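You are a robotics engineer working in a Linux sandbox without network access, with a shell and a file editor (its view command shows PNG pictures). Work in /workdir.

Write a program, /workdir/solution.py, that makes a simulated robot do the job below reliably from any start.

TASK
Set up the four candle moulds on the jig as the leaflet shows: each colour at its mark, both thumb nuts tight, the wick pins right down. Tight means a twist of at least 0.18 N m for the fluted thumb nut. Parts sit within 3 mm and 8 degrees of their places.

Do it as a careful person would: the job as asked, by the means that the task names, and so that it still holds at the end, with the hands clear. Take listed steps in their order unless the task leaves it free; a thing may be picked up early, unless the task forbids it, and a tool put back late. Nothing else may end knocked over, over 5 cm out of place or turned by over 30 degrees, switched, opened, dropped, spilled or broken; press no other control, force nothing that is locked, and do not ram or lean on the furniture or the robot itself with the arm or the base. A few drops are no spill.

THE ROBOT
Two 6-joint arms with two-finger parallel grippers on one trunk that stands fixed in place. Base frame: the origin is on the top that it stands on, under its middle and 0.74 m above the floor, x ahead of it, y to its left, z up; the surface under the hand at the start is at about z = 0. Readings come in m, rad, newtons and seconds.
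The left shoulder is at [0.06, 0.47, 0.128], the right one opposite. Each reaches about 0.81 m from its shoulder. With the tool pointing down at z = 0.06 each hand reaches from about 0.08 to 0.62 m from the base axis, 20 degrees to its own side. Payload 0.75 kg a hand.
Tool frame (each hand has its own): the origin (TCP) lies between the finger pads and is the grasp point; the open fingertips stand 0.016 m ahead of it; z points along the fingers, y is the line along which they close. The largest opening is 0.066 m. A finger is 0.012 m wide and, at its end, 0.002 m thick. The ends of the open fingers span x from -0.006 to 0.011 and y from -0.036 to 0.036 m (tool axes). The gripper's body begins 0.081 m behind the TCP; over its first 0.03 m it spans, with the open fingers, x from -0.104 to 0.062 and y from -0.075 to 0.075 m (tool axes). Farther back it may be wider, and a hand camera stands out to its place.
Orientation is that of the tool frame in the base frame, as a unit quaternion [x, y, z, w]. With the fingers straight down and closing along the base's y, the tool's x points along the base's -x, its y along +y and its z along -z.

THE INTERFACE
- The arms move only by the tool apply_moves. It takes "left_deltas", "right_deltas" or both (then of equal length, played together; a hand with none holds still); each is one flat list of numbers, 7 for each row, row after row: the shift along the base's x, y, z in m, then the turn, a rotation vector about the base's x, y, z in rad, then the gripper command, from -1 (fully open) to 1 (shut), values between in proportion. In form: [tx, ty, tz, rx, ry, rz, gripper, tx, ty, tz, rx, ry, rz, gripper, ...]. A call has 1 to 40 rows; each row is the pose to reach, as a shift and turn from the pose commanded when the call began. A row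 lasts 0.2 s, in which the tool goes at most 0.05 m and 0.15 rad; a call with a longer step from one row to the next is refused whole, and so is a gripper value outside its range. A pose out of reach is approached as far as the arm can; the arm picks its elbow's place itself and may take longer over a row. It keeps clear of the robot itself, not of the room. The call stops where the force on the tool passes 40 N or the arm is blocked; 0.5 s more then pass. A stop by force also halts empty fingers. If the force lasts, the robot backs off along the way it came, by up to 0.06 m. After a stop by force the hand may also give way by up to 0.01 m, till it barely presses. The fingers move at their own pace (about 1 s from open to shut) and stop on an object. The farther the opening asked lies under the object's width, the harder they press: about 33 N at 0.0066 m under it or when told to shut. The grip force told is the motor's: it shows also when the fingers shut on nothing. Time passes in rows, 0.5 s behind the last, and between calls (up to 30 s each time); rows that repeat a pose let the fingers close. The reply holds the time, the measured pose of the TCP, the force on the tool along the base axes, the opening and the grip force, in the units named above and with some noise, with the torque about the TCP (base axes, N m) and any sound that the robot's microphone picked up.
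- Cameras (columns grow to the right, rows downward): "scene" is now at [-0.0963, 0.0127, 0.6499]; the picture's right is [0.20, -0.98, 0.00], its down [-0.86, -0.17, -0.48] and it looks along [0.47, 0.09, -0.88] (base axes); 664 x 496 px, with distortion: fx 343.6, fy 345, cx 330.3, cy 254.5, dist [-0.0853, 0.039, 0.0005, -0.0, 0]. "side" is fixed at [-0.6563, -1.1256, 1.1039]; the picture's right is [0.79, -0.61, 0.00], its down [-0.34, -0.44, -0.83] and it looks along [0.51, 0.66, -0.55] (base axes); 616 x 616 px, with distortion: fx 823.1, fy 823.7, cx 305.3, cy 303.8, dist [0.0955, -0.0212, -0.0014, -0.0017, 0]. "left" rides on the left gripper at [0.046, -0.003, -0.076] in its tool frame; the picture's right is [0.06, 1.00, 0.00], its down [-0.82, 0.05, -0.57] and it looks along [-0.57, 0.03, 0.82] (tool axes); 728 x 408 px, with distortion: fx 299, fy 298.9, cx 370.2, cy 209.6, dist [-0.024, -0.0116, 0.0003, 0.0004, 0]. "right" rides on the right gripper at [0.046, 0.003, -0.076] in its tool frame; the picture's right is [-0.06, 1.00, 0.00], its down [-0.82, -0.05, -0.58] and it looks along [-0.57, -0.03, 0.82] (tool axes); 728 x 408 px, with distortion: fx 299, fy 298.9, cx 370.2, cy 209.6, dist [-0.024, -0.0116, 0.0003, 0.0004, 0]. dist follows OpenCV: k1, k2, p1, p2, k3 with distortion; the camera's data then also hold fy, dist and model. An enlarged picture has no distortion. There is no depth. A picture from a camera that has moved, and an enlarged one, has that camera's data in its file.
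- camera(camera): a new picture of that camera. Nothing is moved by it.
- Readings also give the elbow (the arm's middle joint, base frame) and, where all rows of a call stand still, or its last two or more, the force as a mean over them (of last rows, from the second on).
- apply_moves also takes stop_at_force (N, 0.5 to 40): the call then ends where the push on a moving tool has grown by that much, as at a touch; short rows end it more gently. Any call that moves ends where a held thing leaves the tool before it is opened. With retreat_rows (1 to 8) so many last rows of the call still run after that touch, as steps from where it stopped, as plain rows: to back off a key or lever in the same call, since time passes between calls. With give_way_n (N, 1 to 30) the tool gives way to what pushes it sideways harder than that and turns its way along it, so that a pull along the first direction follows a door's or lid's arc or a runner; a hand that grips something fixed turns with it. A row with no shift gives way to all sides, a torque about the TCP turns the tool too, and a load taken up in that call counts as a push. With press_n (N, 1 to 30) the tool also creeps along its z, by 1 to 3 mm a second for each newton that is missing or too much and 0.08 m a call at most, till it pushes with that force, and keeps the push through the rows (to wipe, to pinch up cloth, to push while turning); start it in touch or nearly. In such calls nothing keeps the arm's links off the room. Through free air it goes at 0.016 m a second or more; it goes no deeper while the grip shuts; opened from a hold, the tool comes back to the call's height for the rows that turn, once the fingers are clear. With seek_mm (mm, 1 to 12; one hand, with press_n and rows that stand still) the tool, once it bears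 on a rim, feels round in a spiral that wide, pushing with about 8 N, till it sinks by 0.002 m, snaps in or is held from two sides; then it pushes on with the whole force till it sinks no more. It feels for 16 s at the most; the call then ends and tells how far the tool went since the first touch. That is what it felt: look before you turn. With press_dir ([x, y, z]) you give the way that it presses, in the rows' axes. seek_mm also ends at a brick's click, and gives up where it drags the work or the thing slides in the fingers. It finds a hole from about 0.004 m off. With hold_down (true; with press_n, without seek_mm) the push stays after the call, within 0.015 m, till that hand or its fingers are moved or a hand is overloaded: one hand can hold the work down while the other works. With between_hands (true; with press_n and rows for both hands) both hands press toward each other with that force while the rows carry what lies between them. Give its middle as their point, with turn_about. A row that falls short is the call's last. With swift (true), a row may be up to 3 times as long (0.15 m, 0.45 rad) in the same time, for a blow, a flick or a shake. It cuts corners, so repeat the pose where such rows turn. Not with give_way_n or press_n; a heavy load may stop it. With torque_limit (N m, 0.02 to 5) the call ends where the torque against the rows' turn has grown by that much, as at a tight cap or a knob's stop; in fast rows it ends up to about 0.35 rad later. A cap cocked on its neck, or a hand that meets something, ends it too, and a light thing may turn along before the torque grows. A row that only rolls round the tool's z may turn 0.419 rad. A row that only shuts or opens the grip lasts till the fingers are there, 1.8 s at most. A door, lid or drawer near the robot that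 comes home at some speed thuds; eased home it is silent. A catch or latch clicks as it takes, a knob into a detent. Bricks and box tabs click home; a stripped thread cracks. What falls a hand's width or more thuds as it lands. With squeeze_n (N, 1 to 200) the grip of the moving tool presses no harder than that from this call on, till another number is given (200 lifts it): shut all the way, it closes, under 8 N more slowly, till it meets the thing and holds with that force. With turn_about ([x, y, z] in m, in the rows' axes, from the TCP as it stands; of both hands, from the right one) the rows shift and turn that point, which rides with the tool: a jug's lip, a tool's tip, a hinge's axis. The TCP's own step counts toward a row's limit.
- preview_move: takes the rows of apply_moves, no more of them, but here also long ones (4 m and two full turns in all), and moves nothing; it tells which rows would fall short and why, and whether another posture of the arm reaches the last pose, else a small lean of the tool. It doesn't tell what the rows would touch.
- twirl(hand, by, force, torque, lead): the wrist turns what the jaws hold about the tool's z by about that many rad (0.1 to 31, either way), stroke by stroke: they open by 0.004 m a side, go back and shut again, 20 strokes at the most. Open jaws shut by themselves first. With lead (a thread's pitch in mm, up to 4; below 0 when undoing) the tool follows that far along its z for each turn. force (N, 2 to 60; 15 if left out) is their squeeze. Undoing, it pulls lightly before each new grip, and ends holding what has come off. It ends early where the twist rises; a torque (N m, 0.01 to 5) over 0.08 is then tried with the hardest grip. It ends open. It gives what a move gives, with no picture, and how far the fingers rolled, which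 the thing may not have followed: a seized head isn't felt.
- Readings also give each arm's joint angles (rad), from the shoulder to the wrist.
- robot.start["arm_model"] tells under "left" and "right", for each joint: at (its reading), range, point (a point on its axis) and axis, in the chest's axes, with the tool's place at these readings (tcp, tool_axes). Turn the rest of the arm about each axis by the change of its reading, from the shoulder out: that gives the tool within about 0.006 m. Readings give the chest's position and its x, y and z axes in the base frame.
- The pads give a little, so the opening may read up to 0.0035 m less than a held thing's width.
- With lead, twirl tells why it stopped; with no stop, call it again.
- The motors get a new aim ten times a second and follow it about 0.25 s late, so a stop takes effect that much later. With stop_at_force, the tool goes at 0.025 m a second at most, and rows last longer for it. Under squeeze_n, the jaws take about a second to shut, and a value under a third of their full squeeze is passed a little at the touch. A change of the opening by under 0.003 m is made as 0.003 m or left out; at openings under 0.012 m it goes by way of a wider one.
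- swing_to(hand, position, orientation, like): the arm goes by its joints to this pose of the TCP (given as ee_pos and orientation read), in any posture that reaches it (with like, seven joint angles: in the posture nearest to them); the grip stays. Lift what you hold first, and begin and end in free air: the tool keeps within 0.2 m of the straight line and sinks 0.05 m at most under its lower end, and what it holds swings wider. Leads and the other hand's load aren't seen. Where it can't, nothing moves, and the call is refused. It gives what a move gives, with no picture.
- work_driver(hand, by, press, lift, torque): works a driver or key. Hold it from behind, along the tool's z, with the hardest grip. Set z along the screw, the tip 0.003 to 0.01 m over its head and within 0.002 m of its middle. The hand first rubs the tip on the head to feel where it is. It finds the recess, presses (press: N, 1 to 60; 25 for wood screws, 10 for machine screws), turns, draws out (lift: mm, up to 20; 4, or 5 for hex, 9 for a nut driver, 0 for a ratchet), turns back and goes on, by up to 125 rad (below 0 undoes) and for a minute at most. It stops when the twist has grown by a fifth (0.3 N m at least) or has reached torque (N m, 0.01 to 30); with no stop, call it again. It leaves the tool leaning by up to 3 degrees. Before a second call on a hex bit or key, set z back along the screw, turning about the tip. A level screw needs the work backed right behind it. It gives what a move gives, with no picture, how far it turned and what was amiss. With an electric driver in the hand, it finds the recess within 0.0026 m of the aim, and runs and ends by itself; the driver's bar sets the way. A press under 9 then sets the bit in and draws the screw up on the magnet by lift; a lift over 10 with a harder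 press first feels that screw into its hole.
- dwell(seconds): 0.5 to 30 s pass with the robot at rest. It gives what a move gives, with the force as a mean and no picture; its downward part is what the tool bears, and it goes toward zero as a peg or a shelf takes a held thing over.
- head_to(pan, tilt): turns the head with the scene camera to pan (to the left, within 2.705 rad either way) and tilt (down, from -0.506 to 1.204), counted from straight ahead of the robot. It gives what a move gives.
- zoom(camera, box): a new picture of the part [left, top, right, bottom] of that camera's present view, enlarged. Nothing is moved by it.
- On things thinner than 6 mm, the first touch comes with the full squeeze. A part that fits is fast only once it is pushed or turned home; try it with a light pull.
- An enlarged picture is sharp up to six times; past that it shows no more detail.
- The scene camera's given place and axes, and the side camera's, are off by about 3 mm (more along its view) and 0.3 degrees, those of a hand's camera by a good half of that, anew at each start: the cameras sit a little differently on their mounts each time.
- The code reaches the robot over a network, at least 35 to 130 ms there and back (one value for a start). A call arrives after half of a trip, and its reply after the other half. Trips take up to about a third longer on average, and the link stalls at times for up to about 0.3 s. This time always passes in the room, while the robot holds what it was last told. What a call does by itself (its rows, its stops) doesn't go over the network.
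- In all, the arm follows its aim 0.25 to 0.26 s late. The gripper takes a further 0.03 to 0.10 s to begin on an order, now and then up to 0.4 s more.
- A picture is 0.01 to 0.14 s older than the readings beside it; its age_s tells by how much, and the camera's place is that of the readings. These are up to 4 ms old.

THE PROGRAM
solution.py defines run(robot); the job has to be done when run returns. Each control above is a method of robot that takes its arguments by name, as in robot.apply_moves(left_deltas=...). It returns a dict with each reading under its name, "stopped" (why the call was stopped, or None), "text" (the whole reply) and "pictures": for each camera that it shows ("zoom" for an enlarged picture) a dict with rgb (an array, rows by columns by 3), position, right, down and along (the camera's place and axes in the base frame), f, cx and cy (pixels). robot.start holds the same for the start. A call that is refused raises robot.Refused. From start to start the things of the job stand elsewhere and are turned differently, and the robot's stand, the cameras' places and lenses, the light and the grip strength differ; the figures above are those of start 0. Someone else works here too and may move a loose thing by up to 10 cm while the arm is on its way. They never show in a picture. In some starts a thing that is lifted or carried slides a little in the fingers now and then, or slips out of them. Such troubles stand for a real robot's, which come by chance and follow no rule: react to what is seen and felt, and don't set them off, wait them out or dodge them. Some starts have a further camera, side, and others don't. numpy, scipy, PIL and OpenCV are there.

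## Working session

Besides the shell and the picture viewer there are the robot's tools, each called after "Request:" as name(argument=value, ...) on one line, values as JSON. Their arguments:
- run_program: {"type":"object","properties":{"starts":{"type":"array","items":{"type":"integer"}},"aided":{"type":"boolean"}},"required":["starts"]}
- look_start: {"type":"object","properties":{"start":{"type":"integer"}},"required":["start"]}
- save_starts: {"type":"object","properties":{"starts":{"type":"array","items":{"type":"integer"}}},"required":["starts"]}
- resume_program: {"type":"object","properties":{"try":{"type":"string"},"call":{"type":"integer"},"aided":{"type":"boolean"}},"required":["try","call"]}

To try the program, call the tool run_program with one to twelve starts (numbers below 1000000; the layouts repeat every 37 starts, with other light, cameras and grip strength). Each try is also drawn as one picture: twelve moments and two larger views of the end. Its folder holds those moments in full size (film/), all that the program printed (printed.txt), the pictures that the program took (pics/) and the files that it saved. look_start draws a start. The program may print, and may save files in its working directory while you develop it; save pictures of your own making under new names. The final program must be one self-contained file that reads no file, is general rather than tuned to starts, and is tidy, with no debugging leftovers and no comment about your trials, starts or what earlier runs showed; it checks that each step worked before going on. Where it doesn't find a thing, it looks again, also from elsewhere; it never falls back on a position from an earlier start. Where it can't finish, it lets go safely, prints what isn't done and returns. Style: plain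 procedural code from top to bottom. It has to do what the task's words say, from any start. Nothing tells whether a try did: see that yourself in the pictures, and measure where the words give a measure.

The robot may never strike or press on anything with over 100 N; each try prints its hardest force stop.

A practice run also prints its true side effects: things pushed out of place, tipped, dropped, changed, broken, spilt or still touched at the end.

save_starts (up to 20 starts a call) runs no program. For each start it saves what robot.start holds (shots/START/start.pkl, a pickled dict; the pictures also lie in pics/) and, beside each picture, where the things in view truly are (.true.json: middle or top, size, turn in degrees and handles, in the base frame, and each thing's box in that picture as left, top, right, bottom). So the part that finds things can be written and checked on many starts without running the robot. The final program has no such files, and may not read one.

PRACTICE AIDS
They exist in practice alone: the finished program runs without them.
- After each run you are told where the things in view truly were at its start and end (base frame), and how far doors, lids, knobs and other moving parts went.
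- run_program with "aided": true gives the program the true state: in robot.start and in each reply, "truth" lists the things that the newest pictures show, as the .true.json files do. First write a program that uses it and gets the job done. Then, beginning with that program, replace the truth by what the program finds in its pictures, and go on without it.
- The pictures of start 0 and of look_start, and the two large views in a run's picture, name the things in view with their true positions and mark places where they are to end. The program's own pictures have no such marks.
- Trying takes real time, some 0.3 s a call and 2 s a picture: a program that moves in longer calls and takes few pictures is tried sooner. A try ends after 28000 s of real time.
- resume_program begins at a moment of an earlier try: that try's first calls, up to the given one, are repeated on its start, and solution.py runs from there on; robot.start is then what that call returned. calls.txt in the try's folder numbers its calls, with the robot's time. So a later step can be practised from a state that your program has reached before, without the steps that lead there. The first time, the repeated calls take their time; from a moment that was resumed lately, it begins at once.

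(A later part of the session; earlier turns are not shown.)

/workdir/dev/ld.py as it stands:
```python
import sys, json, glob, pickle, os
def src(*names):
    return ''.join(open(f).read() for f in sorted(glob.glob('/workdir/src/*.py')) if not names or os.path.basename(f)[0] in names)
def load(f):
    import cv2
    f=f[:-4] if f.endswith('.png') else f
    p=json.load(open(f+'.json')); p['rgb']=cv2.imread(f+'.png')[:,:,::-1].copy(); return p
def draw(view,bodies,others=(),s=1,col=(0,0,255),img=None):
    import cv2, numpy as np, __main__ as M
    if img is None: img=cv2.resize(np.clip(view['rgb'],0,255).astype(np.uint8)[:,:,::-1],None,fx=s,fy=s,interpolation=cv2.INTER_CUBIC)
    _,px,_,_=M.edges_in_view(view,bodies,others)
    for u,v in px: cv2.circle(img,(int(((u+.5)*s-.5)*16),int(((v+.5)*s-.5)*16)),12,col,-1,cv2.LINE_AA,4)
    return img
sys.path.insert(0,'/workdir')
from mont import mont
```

```bash
cd /workdir/runs; grep -v -e relax 014_start10/out.txt | sed 's/  */ /g' | cut -c1-175 | awk '$1>530' | grep -v -e 'take_bearings' -e 'set_fingers left 40' -e 'roll -5' | awk '!($3=="roll" && $1>575 && $1<690) && !($3=="glide" && $1>575 && $1<690) && !($3=="set_fingers" && $1>575 && $1<690)'; tail -n 22 014_start10/out.txt | head -20 | cut -c1-150
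```

```text
531 796 tighten -104.56 2.69 [-0.29, -0.06, 0.26] 24.40 None
532 798 tighten -103.37 3.51 [-0.27, -0.1, 0.28] 24.40 None
533 799 tighten -100.68 2.82 [-0.05, -0.13, 0.27] 24.30 None
534 800 tighten -98.59 2.73 [-0.09, -0.21, 0.31] 24.10 None
535 801 tighten -96.53 2.66 [-0.34, -0.15, 0.35] 24.10 None
538 802 nut 0.89 [-0.54 0.58 0.13] yaw 5.90 lean 0.29
539 804 glide left moved [ 1.44 -0.12 28.5 ] off [ 1.44 -0.12 3.5 -0.59 -0.69 0.77] F [-0.1, 0.0, -7.3] w 40.00
540 804 measure left nut 0.79 arm [ 0.05 -0.03 0. 0. 0.01 -0. ] part [290.07 287.5 110.66] 0.71 0.97
540 804 ===== nut -> table left 7.33 take [327.17 16. 0. 0. ] 40.80 put [300. 16. 0. 0.] 40.80 at [504.31 69.15 0. ]
542 807 regain_command left True [ 0.26 0.28 0.24 0.02 -0.05 0.02]
544 813 travel left [489.68 78.6 71.26] off [ 0.16 0.47 0.33 0.23 -0.04 0.05] q [-0.73 0.7 1.06 0.01 1.14 -0.21]
545 813 measure left nut 0.90 arm [0.78 0.16 0.31 0.05 0.41 0.06] part [504.29 68.18 0.02] -3.32 0.40
546 814 glide left moved [ 6.77 -6.89 -33.46] off [-0.24 -0.27 -0.16 0.29 0.18 -0.11] F [-14.5, 12.7, 0.1] w 40.00
547 814 measure left nut 0.93 arm [ 0.02 -0.03 0.2 0.01 0.01 -0. ] part [504.13 68.17 -0.03] -3.11 0.40
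548 816 glide left moved [ 4.47 -2.9 -18.56] off [ 0.03 -0.3 -0.2 0.1 0.07 -0.18] F [-14.1, 10.8, 0.6] w 40.00
550 818 set_fingers left 0.00 w 28.50 N 18.10 moved [ 0.53 -0.65 1.16 -0.16 -0.18 0.02]
552 818 check_held left 0.84 change [-0.25 -0. 0.1 -0.03 -0.28 0.11] foot [ 3.96 -0. 21.02] axis [-15.97 -0.06 -55.03]
553 824 travel left [203.99 1.79 41.29] off [-0.22 -0.31 1.06 -0.09 0.08 -0.27] q [-1.28 0.42 1.66 0.05 0.82 -0.32]
554 824 check_held left 0.86 change [-0.01 0.07 -0.04 -0.19 0.02 0.06] foot [ 3.95 0.07 20.98] axis [-15.99 -0.25 -55.02]
555 826 glide left moved [ 1. -0.19 -20.62] off [ 0.78 -0.51 3.48 -0.34 -0.26 0.16] F [0.4, -1.2, 12.5] w 28.50
558 829 glide left moved [ 0.13 0.24 24.31] off [ 0.13 0.24 -0.69 0.39 0.08 0.27] F [-1.6, 1.7, -8.0] w 40.50
558 829 ===== nut -> right nut left 0.16 take [300.16 0. 0. 0. ] 40.80 put [269.97 0. 0. 0. ] 40.80 at [205.88 -0.63 0. ]
559 834 travel left [205.88 -0.63 72. ] off [ 0.05 -0.77 0.61 -0.2 -0.12 0.03] q [-1.25 0.55 1.3 -0.04 1.31 -0.24]
560 834 measure left nut 0.92 arm [-0.06 -0.07 -0.22 -0. 0.01 -0.01] part [206.09 -0.9 -0.26] 32.27 0.02
561 835 glide left moved [ 0.48 0.08 -34.24] off [ 0.26 -0.49 0.4 0.1 0.03 -0.28] F [0.7, -4.2, 4.8] w 40.50
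562 835 measure left nut 0.82 arm [0.01 0.03 0.09 0.01 0. 0.01] part [206.03 -1.17 -0.28] 30.40 0.03
563 836 glide left moved [ 0.31 -0.56 -18.31] off [ 0.65 -0.76 1.21 -0.03 0.03 0.13] F [1.7, -4.4, 5.1] w 40.50
564 837 glide left moved [-0.76 1.02 9.4 ] off [-0.11 0.26 0.61 0.08 -0.04 -0.2 ] F [-1.0, 2.7, -6.8] w 40.50
565 838 glide left moved [ 0.09 -0.53 -9.23] off [-0.02 -0.27 1.38 -0.12 -0.11 0.07] F [1.6, -4.6, 3.7] w 40.50
566 839 glide left moved [-0.72 0.56 8.3 ] off [-0.74 0.29 -0.32 0.07 0.15 -0.32] F [-0.9, 1.8, -6.6] w 40.50
567 840 glide left moved [ 1.13 -1.18 -8.63] off [ 0.39 -0.89 1.05 -0.21 -0.15 0.01] F [2.0, -3.7, 4.1] w 40.50
569 842 set_fingers left 0.00 w 28.60 N 18.60 moved [ 0.19 -0.21 -0.06 -0.05 -0.08 -0.05]
571 843 check_held left 0.82 change [ 0.23 0.1 -0.4 0. -0.05 -0.26] foot [ 1.58 0.1 19.58] axis [ -0.26 0. -57.3 ]
572 848 travel left [290.26 119.46 167.59] off [ 0.89 -0.4 0.05 -0.19 0.06 0.06] q [-0.97 0.23 1.48 -0.05 1.45 0.58]
573 848 check_held left 0.81 change [ 0.07 -0.09 -0.12 0.31 -0.08 0.55] foot [ 1.65 0.01 19.46] axis [ -0.18 0.31 -57.3 ]
573 848 look_ahead right nut held off [ 0.71 -0.86 36. -0.28 0.48 -0.66]
574 849 glide left moved [-0.57 1.04 -9.4 ] off [ 0.28 0.27 -1.39 0.09 -0.12 -0.29] F [5.7, -8.3, 4.2] w 28.50
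575 849 check_held left 0.79 change [-0.01 -0.09 -0.22 0.42 -0.19 -0.02] foot [ 1.64 -0.09 19.24] axis [ 0.01 0.74 -57.3 ]
575 849 look_ahead right nut held off [ 0.46 0.3 26.95 -0.09 0.27 -0.31]
578 852 check_held left 0.89 change [ 0.02 -0.11 -0.51 0.34 0.37 0.22] foot [ 1.67 -0.2 18.72] axis [ -0.37 1.07 -57.29]
578 852 look_ahead right nut held off [-0.07 0.43 8.05 0.04 0.13 -0.13]
581 854 nut 0.97 [-0.08 0.22 7.79] yaw 0.07 lean 0.13
584 861 nut 0.95 [-0.27 -0.12 7.53] yaw -0.15 lean 0.31
594 879 nut 0.97 [-0.1 -0.04 6.81] yaw -7.14 lean 0.20
598 890 nut 0.98 [-0.34 -0.12 6.57] yaw -6.60 lean 0.15
608 911 nut 0.94 [-0. -0.04 6.09] yaw -6.47 lean 0.09
612 922 nut 0.93 [-0.37 -0.18 5.49] yaw -6.09 lean 0.21
622 944 nut 0.92 [0.01 0.05 4.97] yaw -6.36 lean 0.19
626 955 nut 0.94 [-0.38 -0.26 4.57] yaw -6.42 lean 0.12
636 974 nut 0.86 [-0.02 -0.03 3.92] yaw -6.46 lean 0.13
640 985 nut 0.96 [-0.34 -0.12 3.29] yaw -6.84 lean 0.20
650 1003 nut 0.87 [0.04 0.03 2.82] yaw -7.31 lean 0.08
654 1014 nut 0.91 [-0.33 -0.22 2.29] yaw -7.22 lean 0.23
666 1036 nut 0.88 [-0.01 -0.06 1.76] yaw -7.48 lean 0.05
670 1047 nut 0.89 [-0.28 -0.18 1.26] yaw -6.99 lean 0.14
680 1067 nut 0.82 [-0.04 -0.03 0.66] yaw -7.30 lean 0.08
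684 1078 nut 0.88 [-0.29 -0.18 0.43] yaw -5.96 lean 0.17
690 1088 stop the left arm was stopped: stopped in row 11 (left hand): the torque grew by the amount asked; the commanded pose is now the measured one
690 1088 roll 1.40 q5 -1.37 T [0.14, 0.06, -0.11] F [0.4, -2.2, -0.3] w 29.00 N 14.20 off [-2.51 -1.57 -0.91] [-0.58 0.2 ] None
692 1089 set_fingers left 0.00 w 28.50 N 23.40 moved [-0.22 -0.06 0.01 0.05 -0.13 0.42]
693 1090 tighten -137.94 2.38 [-0.13, -0.1, 0.21] 28.50 None
694 1091 tighten -137.07 3.51 [0.16, 0.27, 0.3] 28.50 None
695 1092 tighten -134.42 2.85 [-0.1, 0.09, 0.26] 28.60 None
696 1093 tighten -132.67 3.10 [-0.25, 0.01, 0.31] 28.60 None
697 1094 tighten -130.74 3.17 [-0.29, -0.07, 0.32] 28.60 None
698 1095 tighten -127.82 2.25 [-0.39, -0.11, 0.13] 28.50 None
699 1096 tighten -125.56 1.99 [-0.19, -0.02, 0.17] 28.30 None
700 1097 tighten -123.97 2.40 [-0.24, -0.01, 0.23] 28.30 None
701 1098 tighten -122.03 2.47 [-0.29, -0.1, 0.19] 28.10 None
702 1099 tighten -120.36 2.80 [-0.31, -0.07, 0.18] 28.10 None
703 1100 tighten -118.29 2.72 [-0.32, -0.16, 0.21] 28.10 None
704 1101 tighten -115.87 2.30 [-0.34, -0.14, 0.19] 27.80 None
705 1102 tighten -113.61 2.04 [-0.06, -0.03, 0.23] 27.80 None
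706 1103 tighten -111.95 2.39 [-0.35, -0.14, 0.18] 27.80 None
707 1104 tighten -110.04 2.48 [-0.1, -0.05, 0.29] 27.80 None
708 1105 tighten -108.32 2.76 [0.14, 0.06, 0.3] 27.80 None
709 1106 tighten -105.82 2.26 [0.25, 0.33, 0.26] 27.80 None
710 1107 tighten -103.88 2.32 [-0.17, -0.11, 0.26] 27.80 None
711 1108 tighten -102.35 2.79 [-0.37, 0.02, 0.33] 27.80 None
712 1109 tighten -100.34 2.78 [0.02, 0.16, 0.35] 27.80 None
715 1111 nut 0.89 [-0.27 0.23 0.06] yaw -3.69 lean 0.22
716 1112 glide left moved [ 2.32 -0.82 32.95] off [ 2.32 -0.82 7.95 -1.18 -0.71 0.85] F [-0.7, 0.0, -7.6] w 39.80
717 1112 measure left nut 0.84 arm [ 0.01 -0.01 0.02 -0. 0.01 0. ] part [290.37 121.34 110.4 ] -1.63 1.01
717 1112 ===== pin -> pink pin left 10.37 take [105. -32. 0. 0.] 29.60 put [270. -32. 0. 0.] 29.60 at [426.64 -45.38 4.51]
719 1136 regain_command left True [ 0.34 -0.17 0.25 -0.13 -0.04 0.03]
721 1142 travel left [417.74 -12.12 160.53] off [-0.73 0.41 -2.75 0.19 0.15 -0.17] q [-0.84 0.55 1.1 -0.33 1.02 -2.6 ]
722 1142 measure left pin 0.78 arm [ 0.22 0.21 0.38 -0.02 0.22 0.07] part [425.42 -47.23 4.73] 0.13 1.42
723 1143 glide left moved [ 5.55 -17.76 -27.39] off [ 0.06 1.04 -1.14 0.13 -0.05 0.17] F [-11.3, 14.8, -2.4] w 29.80
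724 1143 measure left pin 0.81 arm [ 0.07 -0. 0.15 -0. 0. 0. ] part [424.91 -47.9 4.7 ] 0.17 1.43
725 1145 glide left moved [ 2.77 -12.28 -17.26] off [ 0.17 -0.28 0.02 -0.05 0.16 0.12] F [-12.9, 14.4, -1.2] w 29.80
727 1147 set_fingers left 0.00 w 16.50 N 17.00 moved [-1.06 0.16 0.1 0.31 0.07 -0.22]
729 1148 check_held left 0.93 change [-0.69 -0.03 -0.01 0.03 -0.16 0.02] foot [-52.57 -0.03 96.17] axis [ 30.77 0.04 -48.34]
732 1159 travel left [290.42 324.65 238.35] off [-0.27 -0.31 0.62 -0.3 -0.14 0.05] q [-0.82 -0.04 1.69 0.34 1.93 0.78]
733 1159 check_held left 1.00 change [-1.25 0.35 -1.01 -0.16 -0.85 -0.1 ] foot [-53.82 0.32 95.15] axis [ 31.49 -0.15 -47.87]
733 1159 look_ahead pink pin held off [ -0.65 -2.95 109.36 -1.2 -0.17 -0. ]
734 1161 glide left moved [ 0.91 0.2 -9.29] off [-0.05 -0.47 0.19 -0.26 -0.16 0.2 ] F [1.8, -1.0, 5.2] w 16.50
735 1161 check_held left 0.98 change [ 0.15 0.48 -0.03 -0.22 0.07 -0.14] foot [-53.67 0.8 95.12] axis [ 31.43 -0.41 -47.91]
735 1161 look_ahead pink pin held off [ 0.8 -0.84 100.33 -0.23 -0.44 -0. ]
736 1163 glide left moved [ -0.28 -0.04 -18.23] off [-0.28 -0.44 0.12 -0.13 -0.39 -0.06] F [2.3, -1.9, 6.2] w 16.50
737 1167 glide left moved [ 0.37 0.48 -81.88] off [ 0.09 0.04 6.24 -0.51 -0.39 0.14] F [-0.5, -3.0, 19.2] w 16.80
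738 1167 check_held left 0.95 change [ 1.18 -0.26 -2.18 0.11 -0.02 0.07] foot [-52.49 0.54 92.94] axis [ 31.44 -0.28 -47.9 ]
738 1167 look_ahead pink pin held off [ 0.11 -0.95 2.03 -0.31 -0.39 -0. ]
740 1169 set_fingers left 29.60 w 29.50 N 0.00 moved [-0. -0.22 -0.32 -0.04 -0.06 0. ]
741 1170 glide left moved [ 0.71 -0.98 28.21] off [ 0.71 -0.98 0.71 -0.26 -0.11 0.21] F [-1.4, 0.8, -7.3] w 29.50
742 1170 measure left pin 0.97 arm [ 0.02 0.02 -0.02 -0.01 0. -0. ] part [290.65 331.89 21.14] 0.21 0.31
742 1170 ===== pin -> purple pin right 20.00 take [315. -32. 0. 0.] 29.60 put [270. -32. 0. 0.] 29.60 at [ 426.79 -165.12 4.42]
743 1188 travel left [270. 470. 300.] off [ 0.75 -0.5 1.13 0.09 -0.07 0.03] q [ 0.02 -0.44 1.75 -0.06 1.85 -0.01]
745 1193 travel right [ 453.26 -193.09 160.45] off [ 0.41 -1.22 0.35 -0.25 -0.29 -0.07] q [0.38 0.55 1.09 0.55 1.71 1.13]
746 1193 measure right pin 0.94 arm [ 0.16 -0.1 0.7 0.17 -0.1 0. ] part [ 425.53 -164.55 4.33] 0.07 2.10
747 1194 glide right moved [-11.68 12.72 -28.81] off [ 0.68 -1.33 1.22 -0.25 -0.49 -0.02] F [16.7, 6.3, 0.5] w 29.50
748 1194 measure right pin 0.93 arm [ 0.18 -0.07 -0.23 -0.07 -0.09 0. ] part [ 424.06 -164.1 4.3 ] 0.13 3.19
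749 1196 glide right moved [ -8.35 7.15 -20.48] off [ 0.27 -1.91 -1.14 -0.33 -0.17 -0.3 ] F [2.8, -0.3, 3.4] w 29.50
750 1196 glide right moved [ 0.54 2. 12.13] off [ 0.8 0.09 0.99 -0.03 -0.17 -0.03] F [0.1, -0.2, -5.7] w 29.50
751 1198 glide right moved [ -1.14 0.04 -11.14] off [-0.34 0.13 -0.15 -0.01 -0.03 -0.06] F [2.5, 1.6, 5.8] w 29.50
753 1200 set_fingers right 0.00 w 16.50 N 17.30 moved [ 0.05 -0.24 -0.27 -0.12 -0.03 -0.04]
755 1201 check_held right 0.89 change [ 0.27 0.03 -0.19 -0.07 -0.02 -0.04] foot [-46.12 0.03 98.62] axis [ 27.54 -0.08 -50.25]
757 1207 travel right [290.46 69. 237.65] off [-0.53 -0.43 -1.85 -0.42 -0.05 -0.01] q [1.07 0.51 0.88 0.27 1.31 2.57]
758 1207 check_held right 0.89 change [-0.3 0.31 -0.66 -0.12 -0.27 -0.07] foot [-46.41 0.34 97.97] axis [ 27.77 -0.22 -50.12]
758 1207 look_ahead purple pin held off [ 0.4 -2.09 106.67 -0.79 -0.55 0. ]
759 1208 glide right moved [-0.62 0.41 -7.42] off [-1.26 -0.19 -0.67 -0.41 -0.07 0.11] F [10.8, 20.3, 6.7] w 16.50
760 1208 check_held right 0.98 change [-1.52 -0.55 -0.67 -0. -0.89 0.57] foot [-47.93 -0.21 97.3 ] axis [ 28.54 0.06 -49.68]
760 1208 look_ahead purple pin held off [-1.64 -2.67 99.07 -1.29 0.19 -0. ]
761 1210 glide right moved [ 0.27 -0.82 -17.8 ] off [-1. -1.04 -0.6 -0.21 -0.09 -0.05] F [9.8, 18.1, 5.3] w 16.50
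762 1215 glide right moved [ 0.33 1.54 -81.33] off [-0.67 0.5 6.07 0.72 -0. 0.2 ] F [3.1, 2.2, 14.0] w 16.60
763 1215 check_held right 1.00 change [-1.92 0.48 -2.92 -0.2 -1.42 -0.12] foot [-49.86 0.26 94.38] axis [ 29.77 -0.17 -48.96]
763 1215 look_ahead purple pin held off [-0.56 -1. 2.45 -0.59 -0.14 -0. ]
765 1217 set_fingers right 29.60 w 29.50 N 0.00 moved [ 0.55 -0.22 -0.17 -0.02 -0.08 -0.05]
766 1218 glide right moved [ 0.76 -1.19 27.01] off [ 0.76 -1.19 -0.49 -0.18 -0.24 -0.21] F [0.4, -0.1, -6.3] w 29.50
767 1218 measure right pin 0.97 arm [ 0.02 0.02 -0.06 -0. 0. 0. ] part [290.91 75.7 21.27] -0.31 0.67
767 1218 ===== pin -> teal pin left 5.39 take [270. 0. 0. 0.] 29.60 put [270. 0. 0. 0.] 29.60 at [290.34 75.95 20. ]
770 1232 travel right [ 270. -470. 300.] off [-1.39 -1.69 0.32 -0.07 0.06 -0.09] q [-0.05 -0.45 1.77 0.03 1.84 -0.1 ]
772 1239 travel left [290.34 74.45 184. ] off [ 1.25 -0.73 0.72 0.28 -0.07 -0.03] q [-1.02 0.37 1.21 -0.04 1.59 0.52]
773 1239 TROUBLE the pin is not where it was
775 1241 set_fingers left 29.60 w 29.50 N 0.10 moved [ 0.36 -0.33 0.4 -0.06 -0.17 -0.02]
777 1248 travel left [270. 470. 300.] off [-0.48 -1.06 -0.16 0.08 0.2 -0.3 ] q [ 0.01 -0.44 1.76 -0.06 1.85 -0.01]
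Traceback (most recent call last):
 File "solution.py", line 1716, in body
 try: carry_out(move)
 ~~~~~~~~~^^^^^^
 File "solution.py", line 1640, in carry_out
 _carry_out(move)
 ~~~~~~~~~~^^^^^^
 File "solution.py", line 1567, in carry_out
 take(hand, part, move["take"])
 ~~~~^^^^^^^^^^^^^^^^^^^^^^^^^^
 File "solution.py", line 1389, in take
 look_at(hand, part, 25 * MM)
 ~~~~~~~^^^^^^^^^^^^^^^^^^^^^
 File "solution.py", line 1359, in look_at
 raise Trouble(f"the {part['name']} is not where it was")
<run_path>.Trouble: the pin is not where it was
During handling of the above exception, another exception occurred:
Traceback (most recent call last):
 File "solution.py", line 1706, in run
 try: body(robot)
 ~~~~^^^^^^^
 File "solution.py", line 1723, in body
 a['holds']=None; set_fingers(h,move['take']['opening']); survey()
 ~~~~~~^^
 File "solution.py", line 1112, in survey
 recognise(view, loose_parts(), cell["jig"][:3, 3], TABLE_REACH)
 ~~~~~~~~~^^^^^^^^^^^^^^^^^^^^^^^^^^^^^^^^^^^^^^^^^^^^^^^^^^^^^^
 File "solution.py", line 1089, in recognise
 found = {name: sightings(view, part, centre, radius, bodies, odd) for name, part in found.items()}
 ~~~~~~~~~^^^^^^^^^^^^^^^^^^^^^^^^^^^^^^^^^^^^^^^^^
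 File "solution.py", line 1074, in sightings
 others = near(others, centre, radius + 0.1)
 File "solution.py", line 1056, in near
 return [(model, pose) for model, pose in bodies if length((middle_of(model, pose) - point)[:2]) < radius + radius_of(model)]
 ~~~~~~~~~^^^^^^^^^^^^^
 File "solution.py", line 878, in middle_of
 return carry(pose, (model["points"].min(0) + model["points"].max(0)) / 2)
 File "solution.py", line 49, in carry
 return np.asarray(points) @ T[:3, :3].T + T[:3, 3]
 ~^^^^^^^^
TypeError: 'NoneType' object is not subscriptable
    try: body(robot)
         ~~~~^^^^^^^
  File "solution.py", line 1723, in body
    a['holds']=None; set_fingers(h,move['take']['opening']); survey()
                                                             ~~~~~~^^
  File "solution.py", line 1112, in survey
    recognise(view, loose_parts(), cell["jig"][:3, 3], TABLE_REACH)
    ~~~~~~~~~^^^^^^^^^^^^^^^^^^^^^^^^^^^^^^^^^^^^^^^^^^^^^^^^^^^^^^
  File "solution.py", line 1089, in recognise
    found = {name: sightings(view, part, centre, radius, bodies, odd) for name, part in found.items()}
                   ~~~~~~~~~^^^^^^^^^^^^^^^^^^^^^^^^^^^^^^^^^^^^^^^^^
  File "solution.py", line 1074, in sightings
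    others = near(others, centre, radius + 0.1)
  File "solution.py", line 1056, in near
    return [(model, pose) for model, pose in bodies if length((middle_of(model, pose) - point)[:2]) < radius + radius_of(model)]
                                                               ~~~~~~~~~^^^^^^^^^^^^^
  File "solution.py", line 878, in middle_of
    return carry(pose, (model["points"].min(0) + model["points"].max(0)) / 2)
  File "solution.py", line 49, in carry
    return np.asarray(points) @ T[:3, :3].T + T[:3, 3]
```

```bash
cd /workdir/dev; python3 v1.py 014_start10 724 735 742 748 760 767 773 715 547
```

```text
(no output)
```

```bash
cd /workdir; ls; wc -l src/*; cat src/a_base.py src/b_model.py src/c_parts.py
```

```text
dev
mont.py
pics
runs
shots
solution.py
src
start0
   83 src/a_base.py
   84 src/b_model.py
   65 src/c_parts.py
  177 src/d_fit.py
  254 src/e_arm.py
  107 src/f_hand.py
  185 src/g_find.py
  161 src/h_survey.py
  173 src/i_plan.py
  284 src/j_steps.py
 1573 total
"""Sets up the four candle moulds on the jig in the leaflet's order: seals, tubes, caps, bars, nuts, wick pins.

Every part is found in the head camera, measured again in the hand camera before it is gripped, and steered
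onto its place by fitting wire models of the jig and of the held part to the hand camera's pictures.
Lengths are in metres and angles in radians; a pose is a 4 x 4 matrix in the base frame.
"""
import functools

import cv2
import numpy as np
from scipy.spatial import ConvexHull, cKDTree
from scipy.spatial.transform import Rotation

MM = 0.001
DEG = np.pi / 180


# ---------------------------------------------------------------- poses

def rot_z(a):
    return np.array([[np.cos(a), -np.sin(a), 0], [np.sin(a), np.cos(a), 0], [0, 0, 1.0]])


def rot_y(a):
    return np.array([[np.cos(a), 0, np.sin(a)], [0, 1.0, 0], [-np.sin(a), 0, np.cos(a)]])


def rot_of(vector):
    return cv2.Rodrigues(np.array(vector, float))[0]


def vec_of(R):
    return Rotation.from_matrix(R).as_rotvec()


def make_pose(p, R=None):
    T = np.eye(4)
    T[:3, 3] = p
    if R is not None:
        T[:3, :3] = R
    return T


def inverse(T):
    return make_pose(-T[:3, :3].T @ T[:3, 3], T[:3, :3].T)


def carry(T, points):
    return np.asarray(points) @ T[:3, :3].T + T[:3, 3]


def shifted(T, d):
    return make_pose(T[:3, 3] + d, T[:3, :3])


def nudged(T, x, pivot=None):
    """The pose turned by x[3:] about the pivot (its own origin if none is given) and shifted by x[:3]."""
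    pivot = T[:3, 3] if pivot is None else pivot
    R = rot_of(x[3:])
    return make_pose(pivot + R @ (T[:3, 3] - pivot) + x[:3], R @ T[:3, :3])


def gap(A, B):
    """The shift and turn that take pose B to pose A."""
    return np.r_[A[:3, 3] - B[:3, 3], vec_of(A[:3, :3] @ B[:3, :3].T)]


def yaw_of(T):
    return np.arctan2(T[1, 0] - T[0, 1], T[0, 0] + T[1, 1])


def lean_of(T):
    return np.arccos(np.clip(T[2, 2], -1, 1))


def wrap(a, period=2 * np.pi):
    return (a + period / 2) % period - period / 2


def length(v):
    return np.linalg.norm(v, axis=-1)


# ---------------------------------------------------------------- wire models (built in mm, kept in m)

def new_model():
    return {"points": np.zeros((0, 3)), "tangents": np.zeros((0, 3)), "barrels": [], "solids": []}


def add_line(model, a, b, count=None):
    a, b = np.array(a, float), np.array(b, float)
    count = count or max(2, int(length(b - a) / 2.17))
    s = (np.arange(count)[:, None] + 0.75) / (count + 0.5)
    model["points"] = np.vstack([model["points"], (a + s * (b - a)) * MM])
    model["tangents"] = np.vstack([model["tangents"], np.tile((b - a) / length(b - a), (count, 1))])


def corners(sides, half, z, at=(0, 0)):
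    """Corners of a rectangle (half is a pair) or of a regular polygon that has a flat toward x."""
    if np.ndim(half):
        xy = np.array([[1, 1], [-1, 1], [-1, -1], [1, -1]]) * np.array(half, float)
    else:
        a = (np.arange(sides) + 0.5) * 2 * np.pi / sides
        xy = np.c_[np.cos(a), np.sin(a)] * half / np.cos(np.pi / sides)
    return np.c_[xy + at, np.full(len(xy), float(z))]


def add_rim(model, sides, half, z, at=(0, 0)):
    """A level outline; no sides means a circle."""
    if sides:
        c = corners(sides, half, z, at)
        for a, b in zip(c, np.roll(c, -1, 0)):
            add_line(model, a, b)
        return
    count = 56 if half > 10.2 else 24
    a = np.arange(count) * 2 * np.pi / count
    ring = np.c_[at[0] + half * np.cos(a), at[1] + half * np.sin(a), np.full(count, z)]
    model["points"] = np.vstack([model["points"], ring * MM])
    model["tangents"] = np.vstack([model["tangents"], np.c_[-np.sin(a), np.cos(a), 0 * a]])


def add_flanks(model, sides, half, z0, z1, at=(0, 0)):
    """The upright edges of a prism, or the two outlines of a cylinder."""
    if not sides:
        model["barrels"].append(np.array([at[0], at[1], half, z0, z1]) * MM)
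        return
    for a, b in zip(corners(sides, half, z0, at), corners(sides, half, z1, at)):
        add_line(model, a, b)


def walls(sides, half, at, grow):
    """The upright planes of a prism as rows (normal, offset), moved outward by grow."""
    count = sides or 24
    a = np.arange(count) * 2 * np.pi / count
    normals = np.c_[np.cos(a), np.sin(a), 0 * a]
    reach = np.tile(half, 2) if np.ndim(half) else half * (1 if sides or grow > 0 else np.cos(np.pi / count))
    return np.c_[normals, (reach + grow + normals[:, :2] @ at) * MM]


def add_solid(model, sides, half, z0, z1, at=(0, 0), bore=0, bore_sides=None):
    """A prism that hides what lies behind it."""
    planes = np.vstack([walls(sides, half, at, -0.1), [0, 0, 1, (z1 - 0.1) * MM], [0, 0, -1, -(z0 + 0.1) * MM]])
    hole = walls(sides if bore_sides is None else bore_sides, bore, at, 0.1) if bore else None
    model["solids"].append((planes, hole))


def add_prism(model, sides, half, z0, z1, at=(0, 0), bore=0):
    add_solid(model, sides, half, z0, z1, at, bore)
    add_flanks(model, sides, half, z0, z1, at)
    for z in (z0, z1):
        add_rim(model, sides, half, z, at)
        if bore:
            add_rim(model, sides, bore, z, at)


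def add_model(model, other, pose):
    """Joins another model to this one, at a pose that keeps it upright."""
    def moved(planes):
        normals = planes[:, :3] @ pose[:3, :3].T
        return np.c_[normals, planes[:, 3] + normals @ pose[:3, 3]]

    model["points"] = np.vstack([model["points"], carry(pose, other["points"])])
    model["tangents"] = np.vstack([model["tangents"], other["tangents"] @ pose[:3, :3].T])
    model["barrels"] += [np.r_[carry(pose, [x, y, 0])[:2], r, z0, z1] for x, y, r, z0, z1 in other["barrels"]]
    model["solids"] += [(moved(planes), None if hole is None else moved(hole)) for planes, hole in other["solids"]]


# ---------------------------------------------------------------- the kit (mm)

COLOURS = ("pink", "teal", "yellow", "purple")
SIDES = dict(zip(COLOURS, (0, 4, 6, 8)))
BORE = dict(zip(COLOURS, (18.95, 16.0, 18.0, 18.5)))
STATION_Y = dict(zip(COLOURS, (128, 38, -38, -128)))
STUD_Y = (83, -83)
PLATE_TOP, SPIGOT_TOP, STUD_TOP = 16, 34, 130
SEAT_Z = {"seal": 16, "tube": 24, "cap": 87, "bar": 101, "nut": 111, "pin": 20}
HEIGHT = {"seal": 8, "tube": 70, "cap": 23, "bar": 10, "nut": 16, "pin": 108}
RACK_TOP, RACK_PITCH, PIN_FOOT = 40, 40, 4.5


def jig_model():
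    model = new_model()
    add_solid(model, 4, (43.5, 168.5), 0, PLATE_TOP)
    add_rim(model, 4, (44.4, 169.4), PLATE_TOP - 0.4)
    for colour in COLOURS:
        sides, half, at = SIDES[colour], BORE[colour] - 0.5, (0, STATION_Y[colour])
        spigot = new_model()
        add_prism(spigot, sides, half, PLATE_TOP, SPIGOT_TOP - 2)
        add_solid(spigot, sides, half - 2, PLATE_TOP, SPIGOT_TOP, bore=6.4)
        add_rim(spigot, sides, half - 2, SPIGOT_TOP)
        add_rim(spigot, sides, 6.4, SPIGOT_TOP)
        add_model(model, spigot, make_pose([0, at[1] * MM, 0], rot_z(90 * DEG)))
        add_rim(model, 4, (4, 15), PLATE_TOP + 0.2, (-38.1, at[1]))
    for y in STUD_Y:
        add_solid(model, 0, 3.8, PLATE_TOP, STUD_TOP - 1, (0, y))
        add_flanks(model, 0, 3.8, PLATE_TOP, STUD_TOP - 1.5, (0, y))
        add_rim(model, 0, 3.6, STUD_TOP - 0.6, (0, y))
        add_rim(model, 0, 3.8, PLATE_TOP, (0, y))
    return model


def part_model(kind, colour=None):
    """A part with its origin in the middle of its foot."""
    model, sides, bore = new_model(), SIDES.get(colour), BORE.get(colour)
    if kind == "seal":
        add_prism(model, sides, bore + 7.9, 0.4, 7.6, bore=bore + 0.15)
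    elif kind == "tube":
        add_prism(model, sides, bore + 3.3, 0.4, 69.6, bore=bore - 0.15)
    elif kind == "cap":
        add_solid(model, sides, bore + 4.9, 6.6, 13.6, bore=bore - 4.6)
        add_flanks(model, sides, bore + 4.9, 6.6, 13.6)
        for half, z in ((bore + 4.9, 6.6), (bore + 4.9, 13.6), (bore - 4.6, 13.6)):
            add_rim(model, sides, half, z)
        add_solid(model, 0, 6.2, 0, 22.4)
        add_flanks(model, 0, 6.25, 13.6, 22)
        add_rim(model, 0, 6.25, 22.5)
        add_rim(model, 0, 3.8, 22.9)
    elif kind == "bar":
        add_prism(model, 4, (57.9, 10), 0.4, 9.9)
        for x, radius in ((-45, 6.85), (0, 4.4), (45, 6.85)):
            add_rim(model, 0, radius, 9.9, (x, 0))
    elif kind == "nut":
        add_prism(model, 12, 14.4, 5.8, 15.3)
        add_rim(model, 0, 4.2, 15.6)
    else:
        add_prism(model, 0, 8.8, 91, 106)
        add_rim(model, 0, 6.95, 108.2)
        add_flanks(model, 0, 1.95, 1, 91)
        add_rim(model, 0, 1.6, 0.3)
    return model
```

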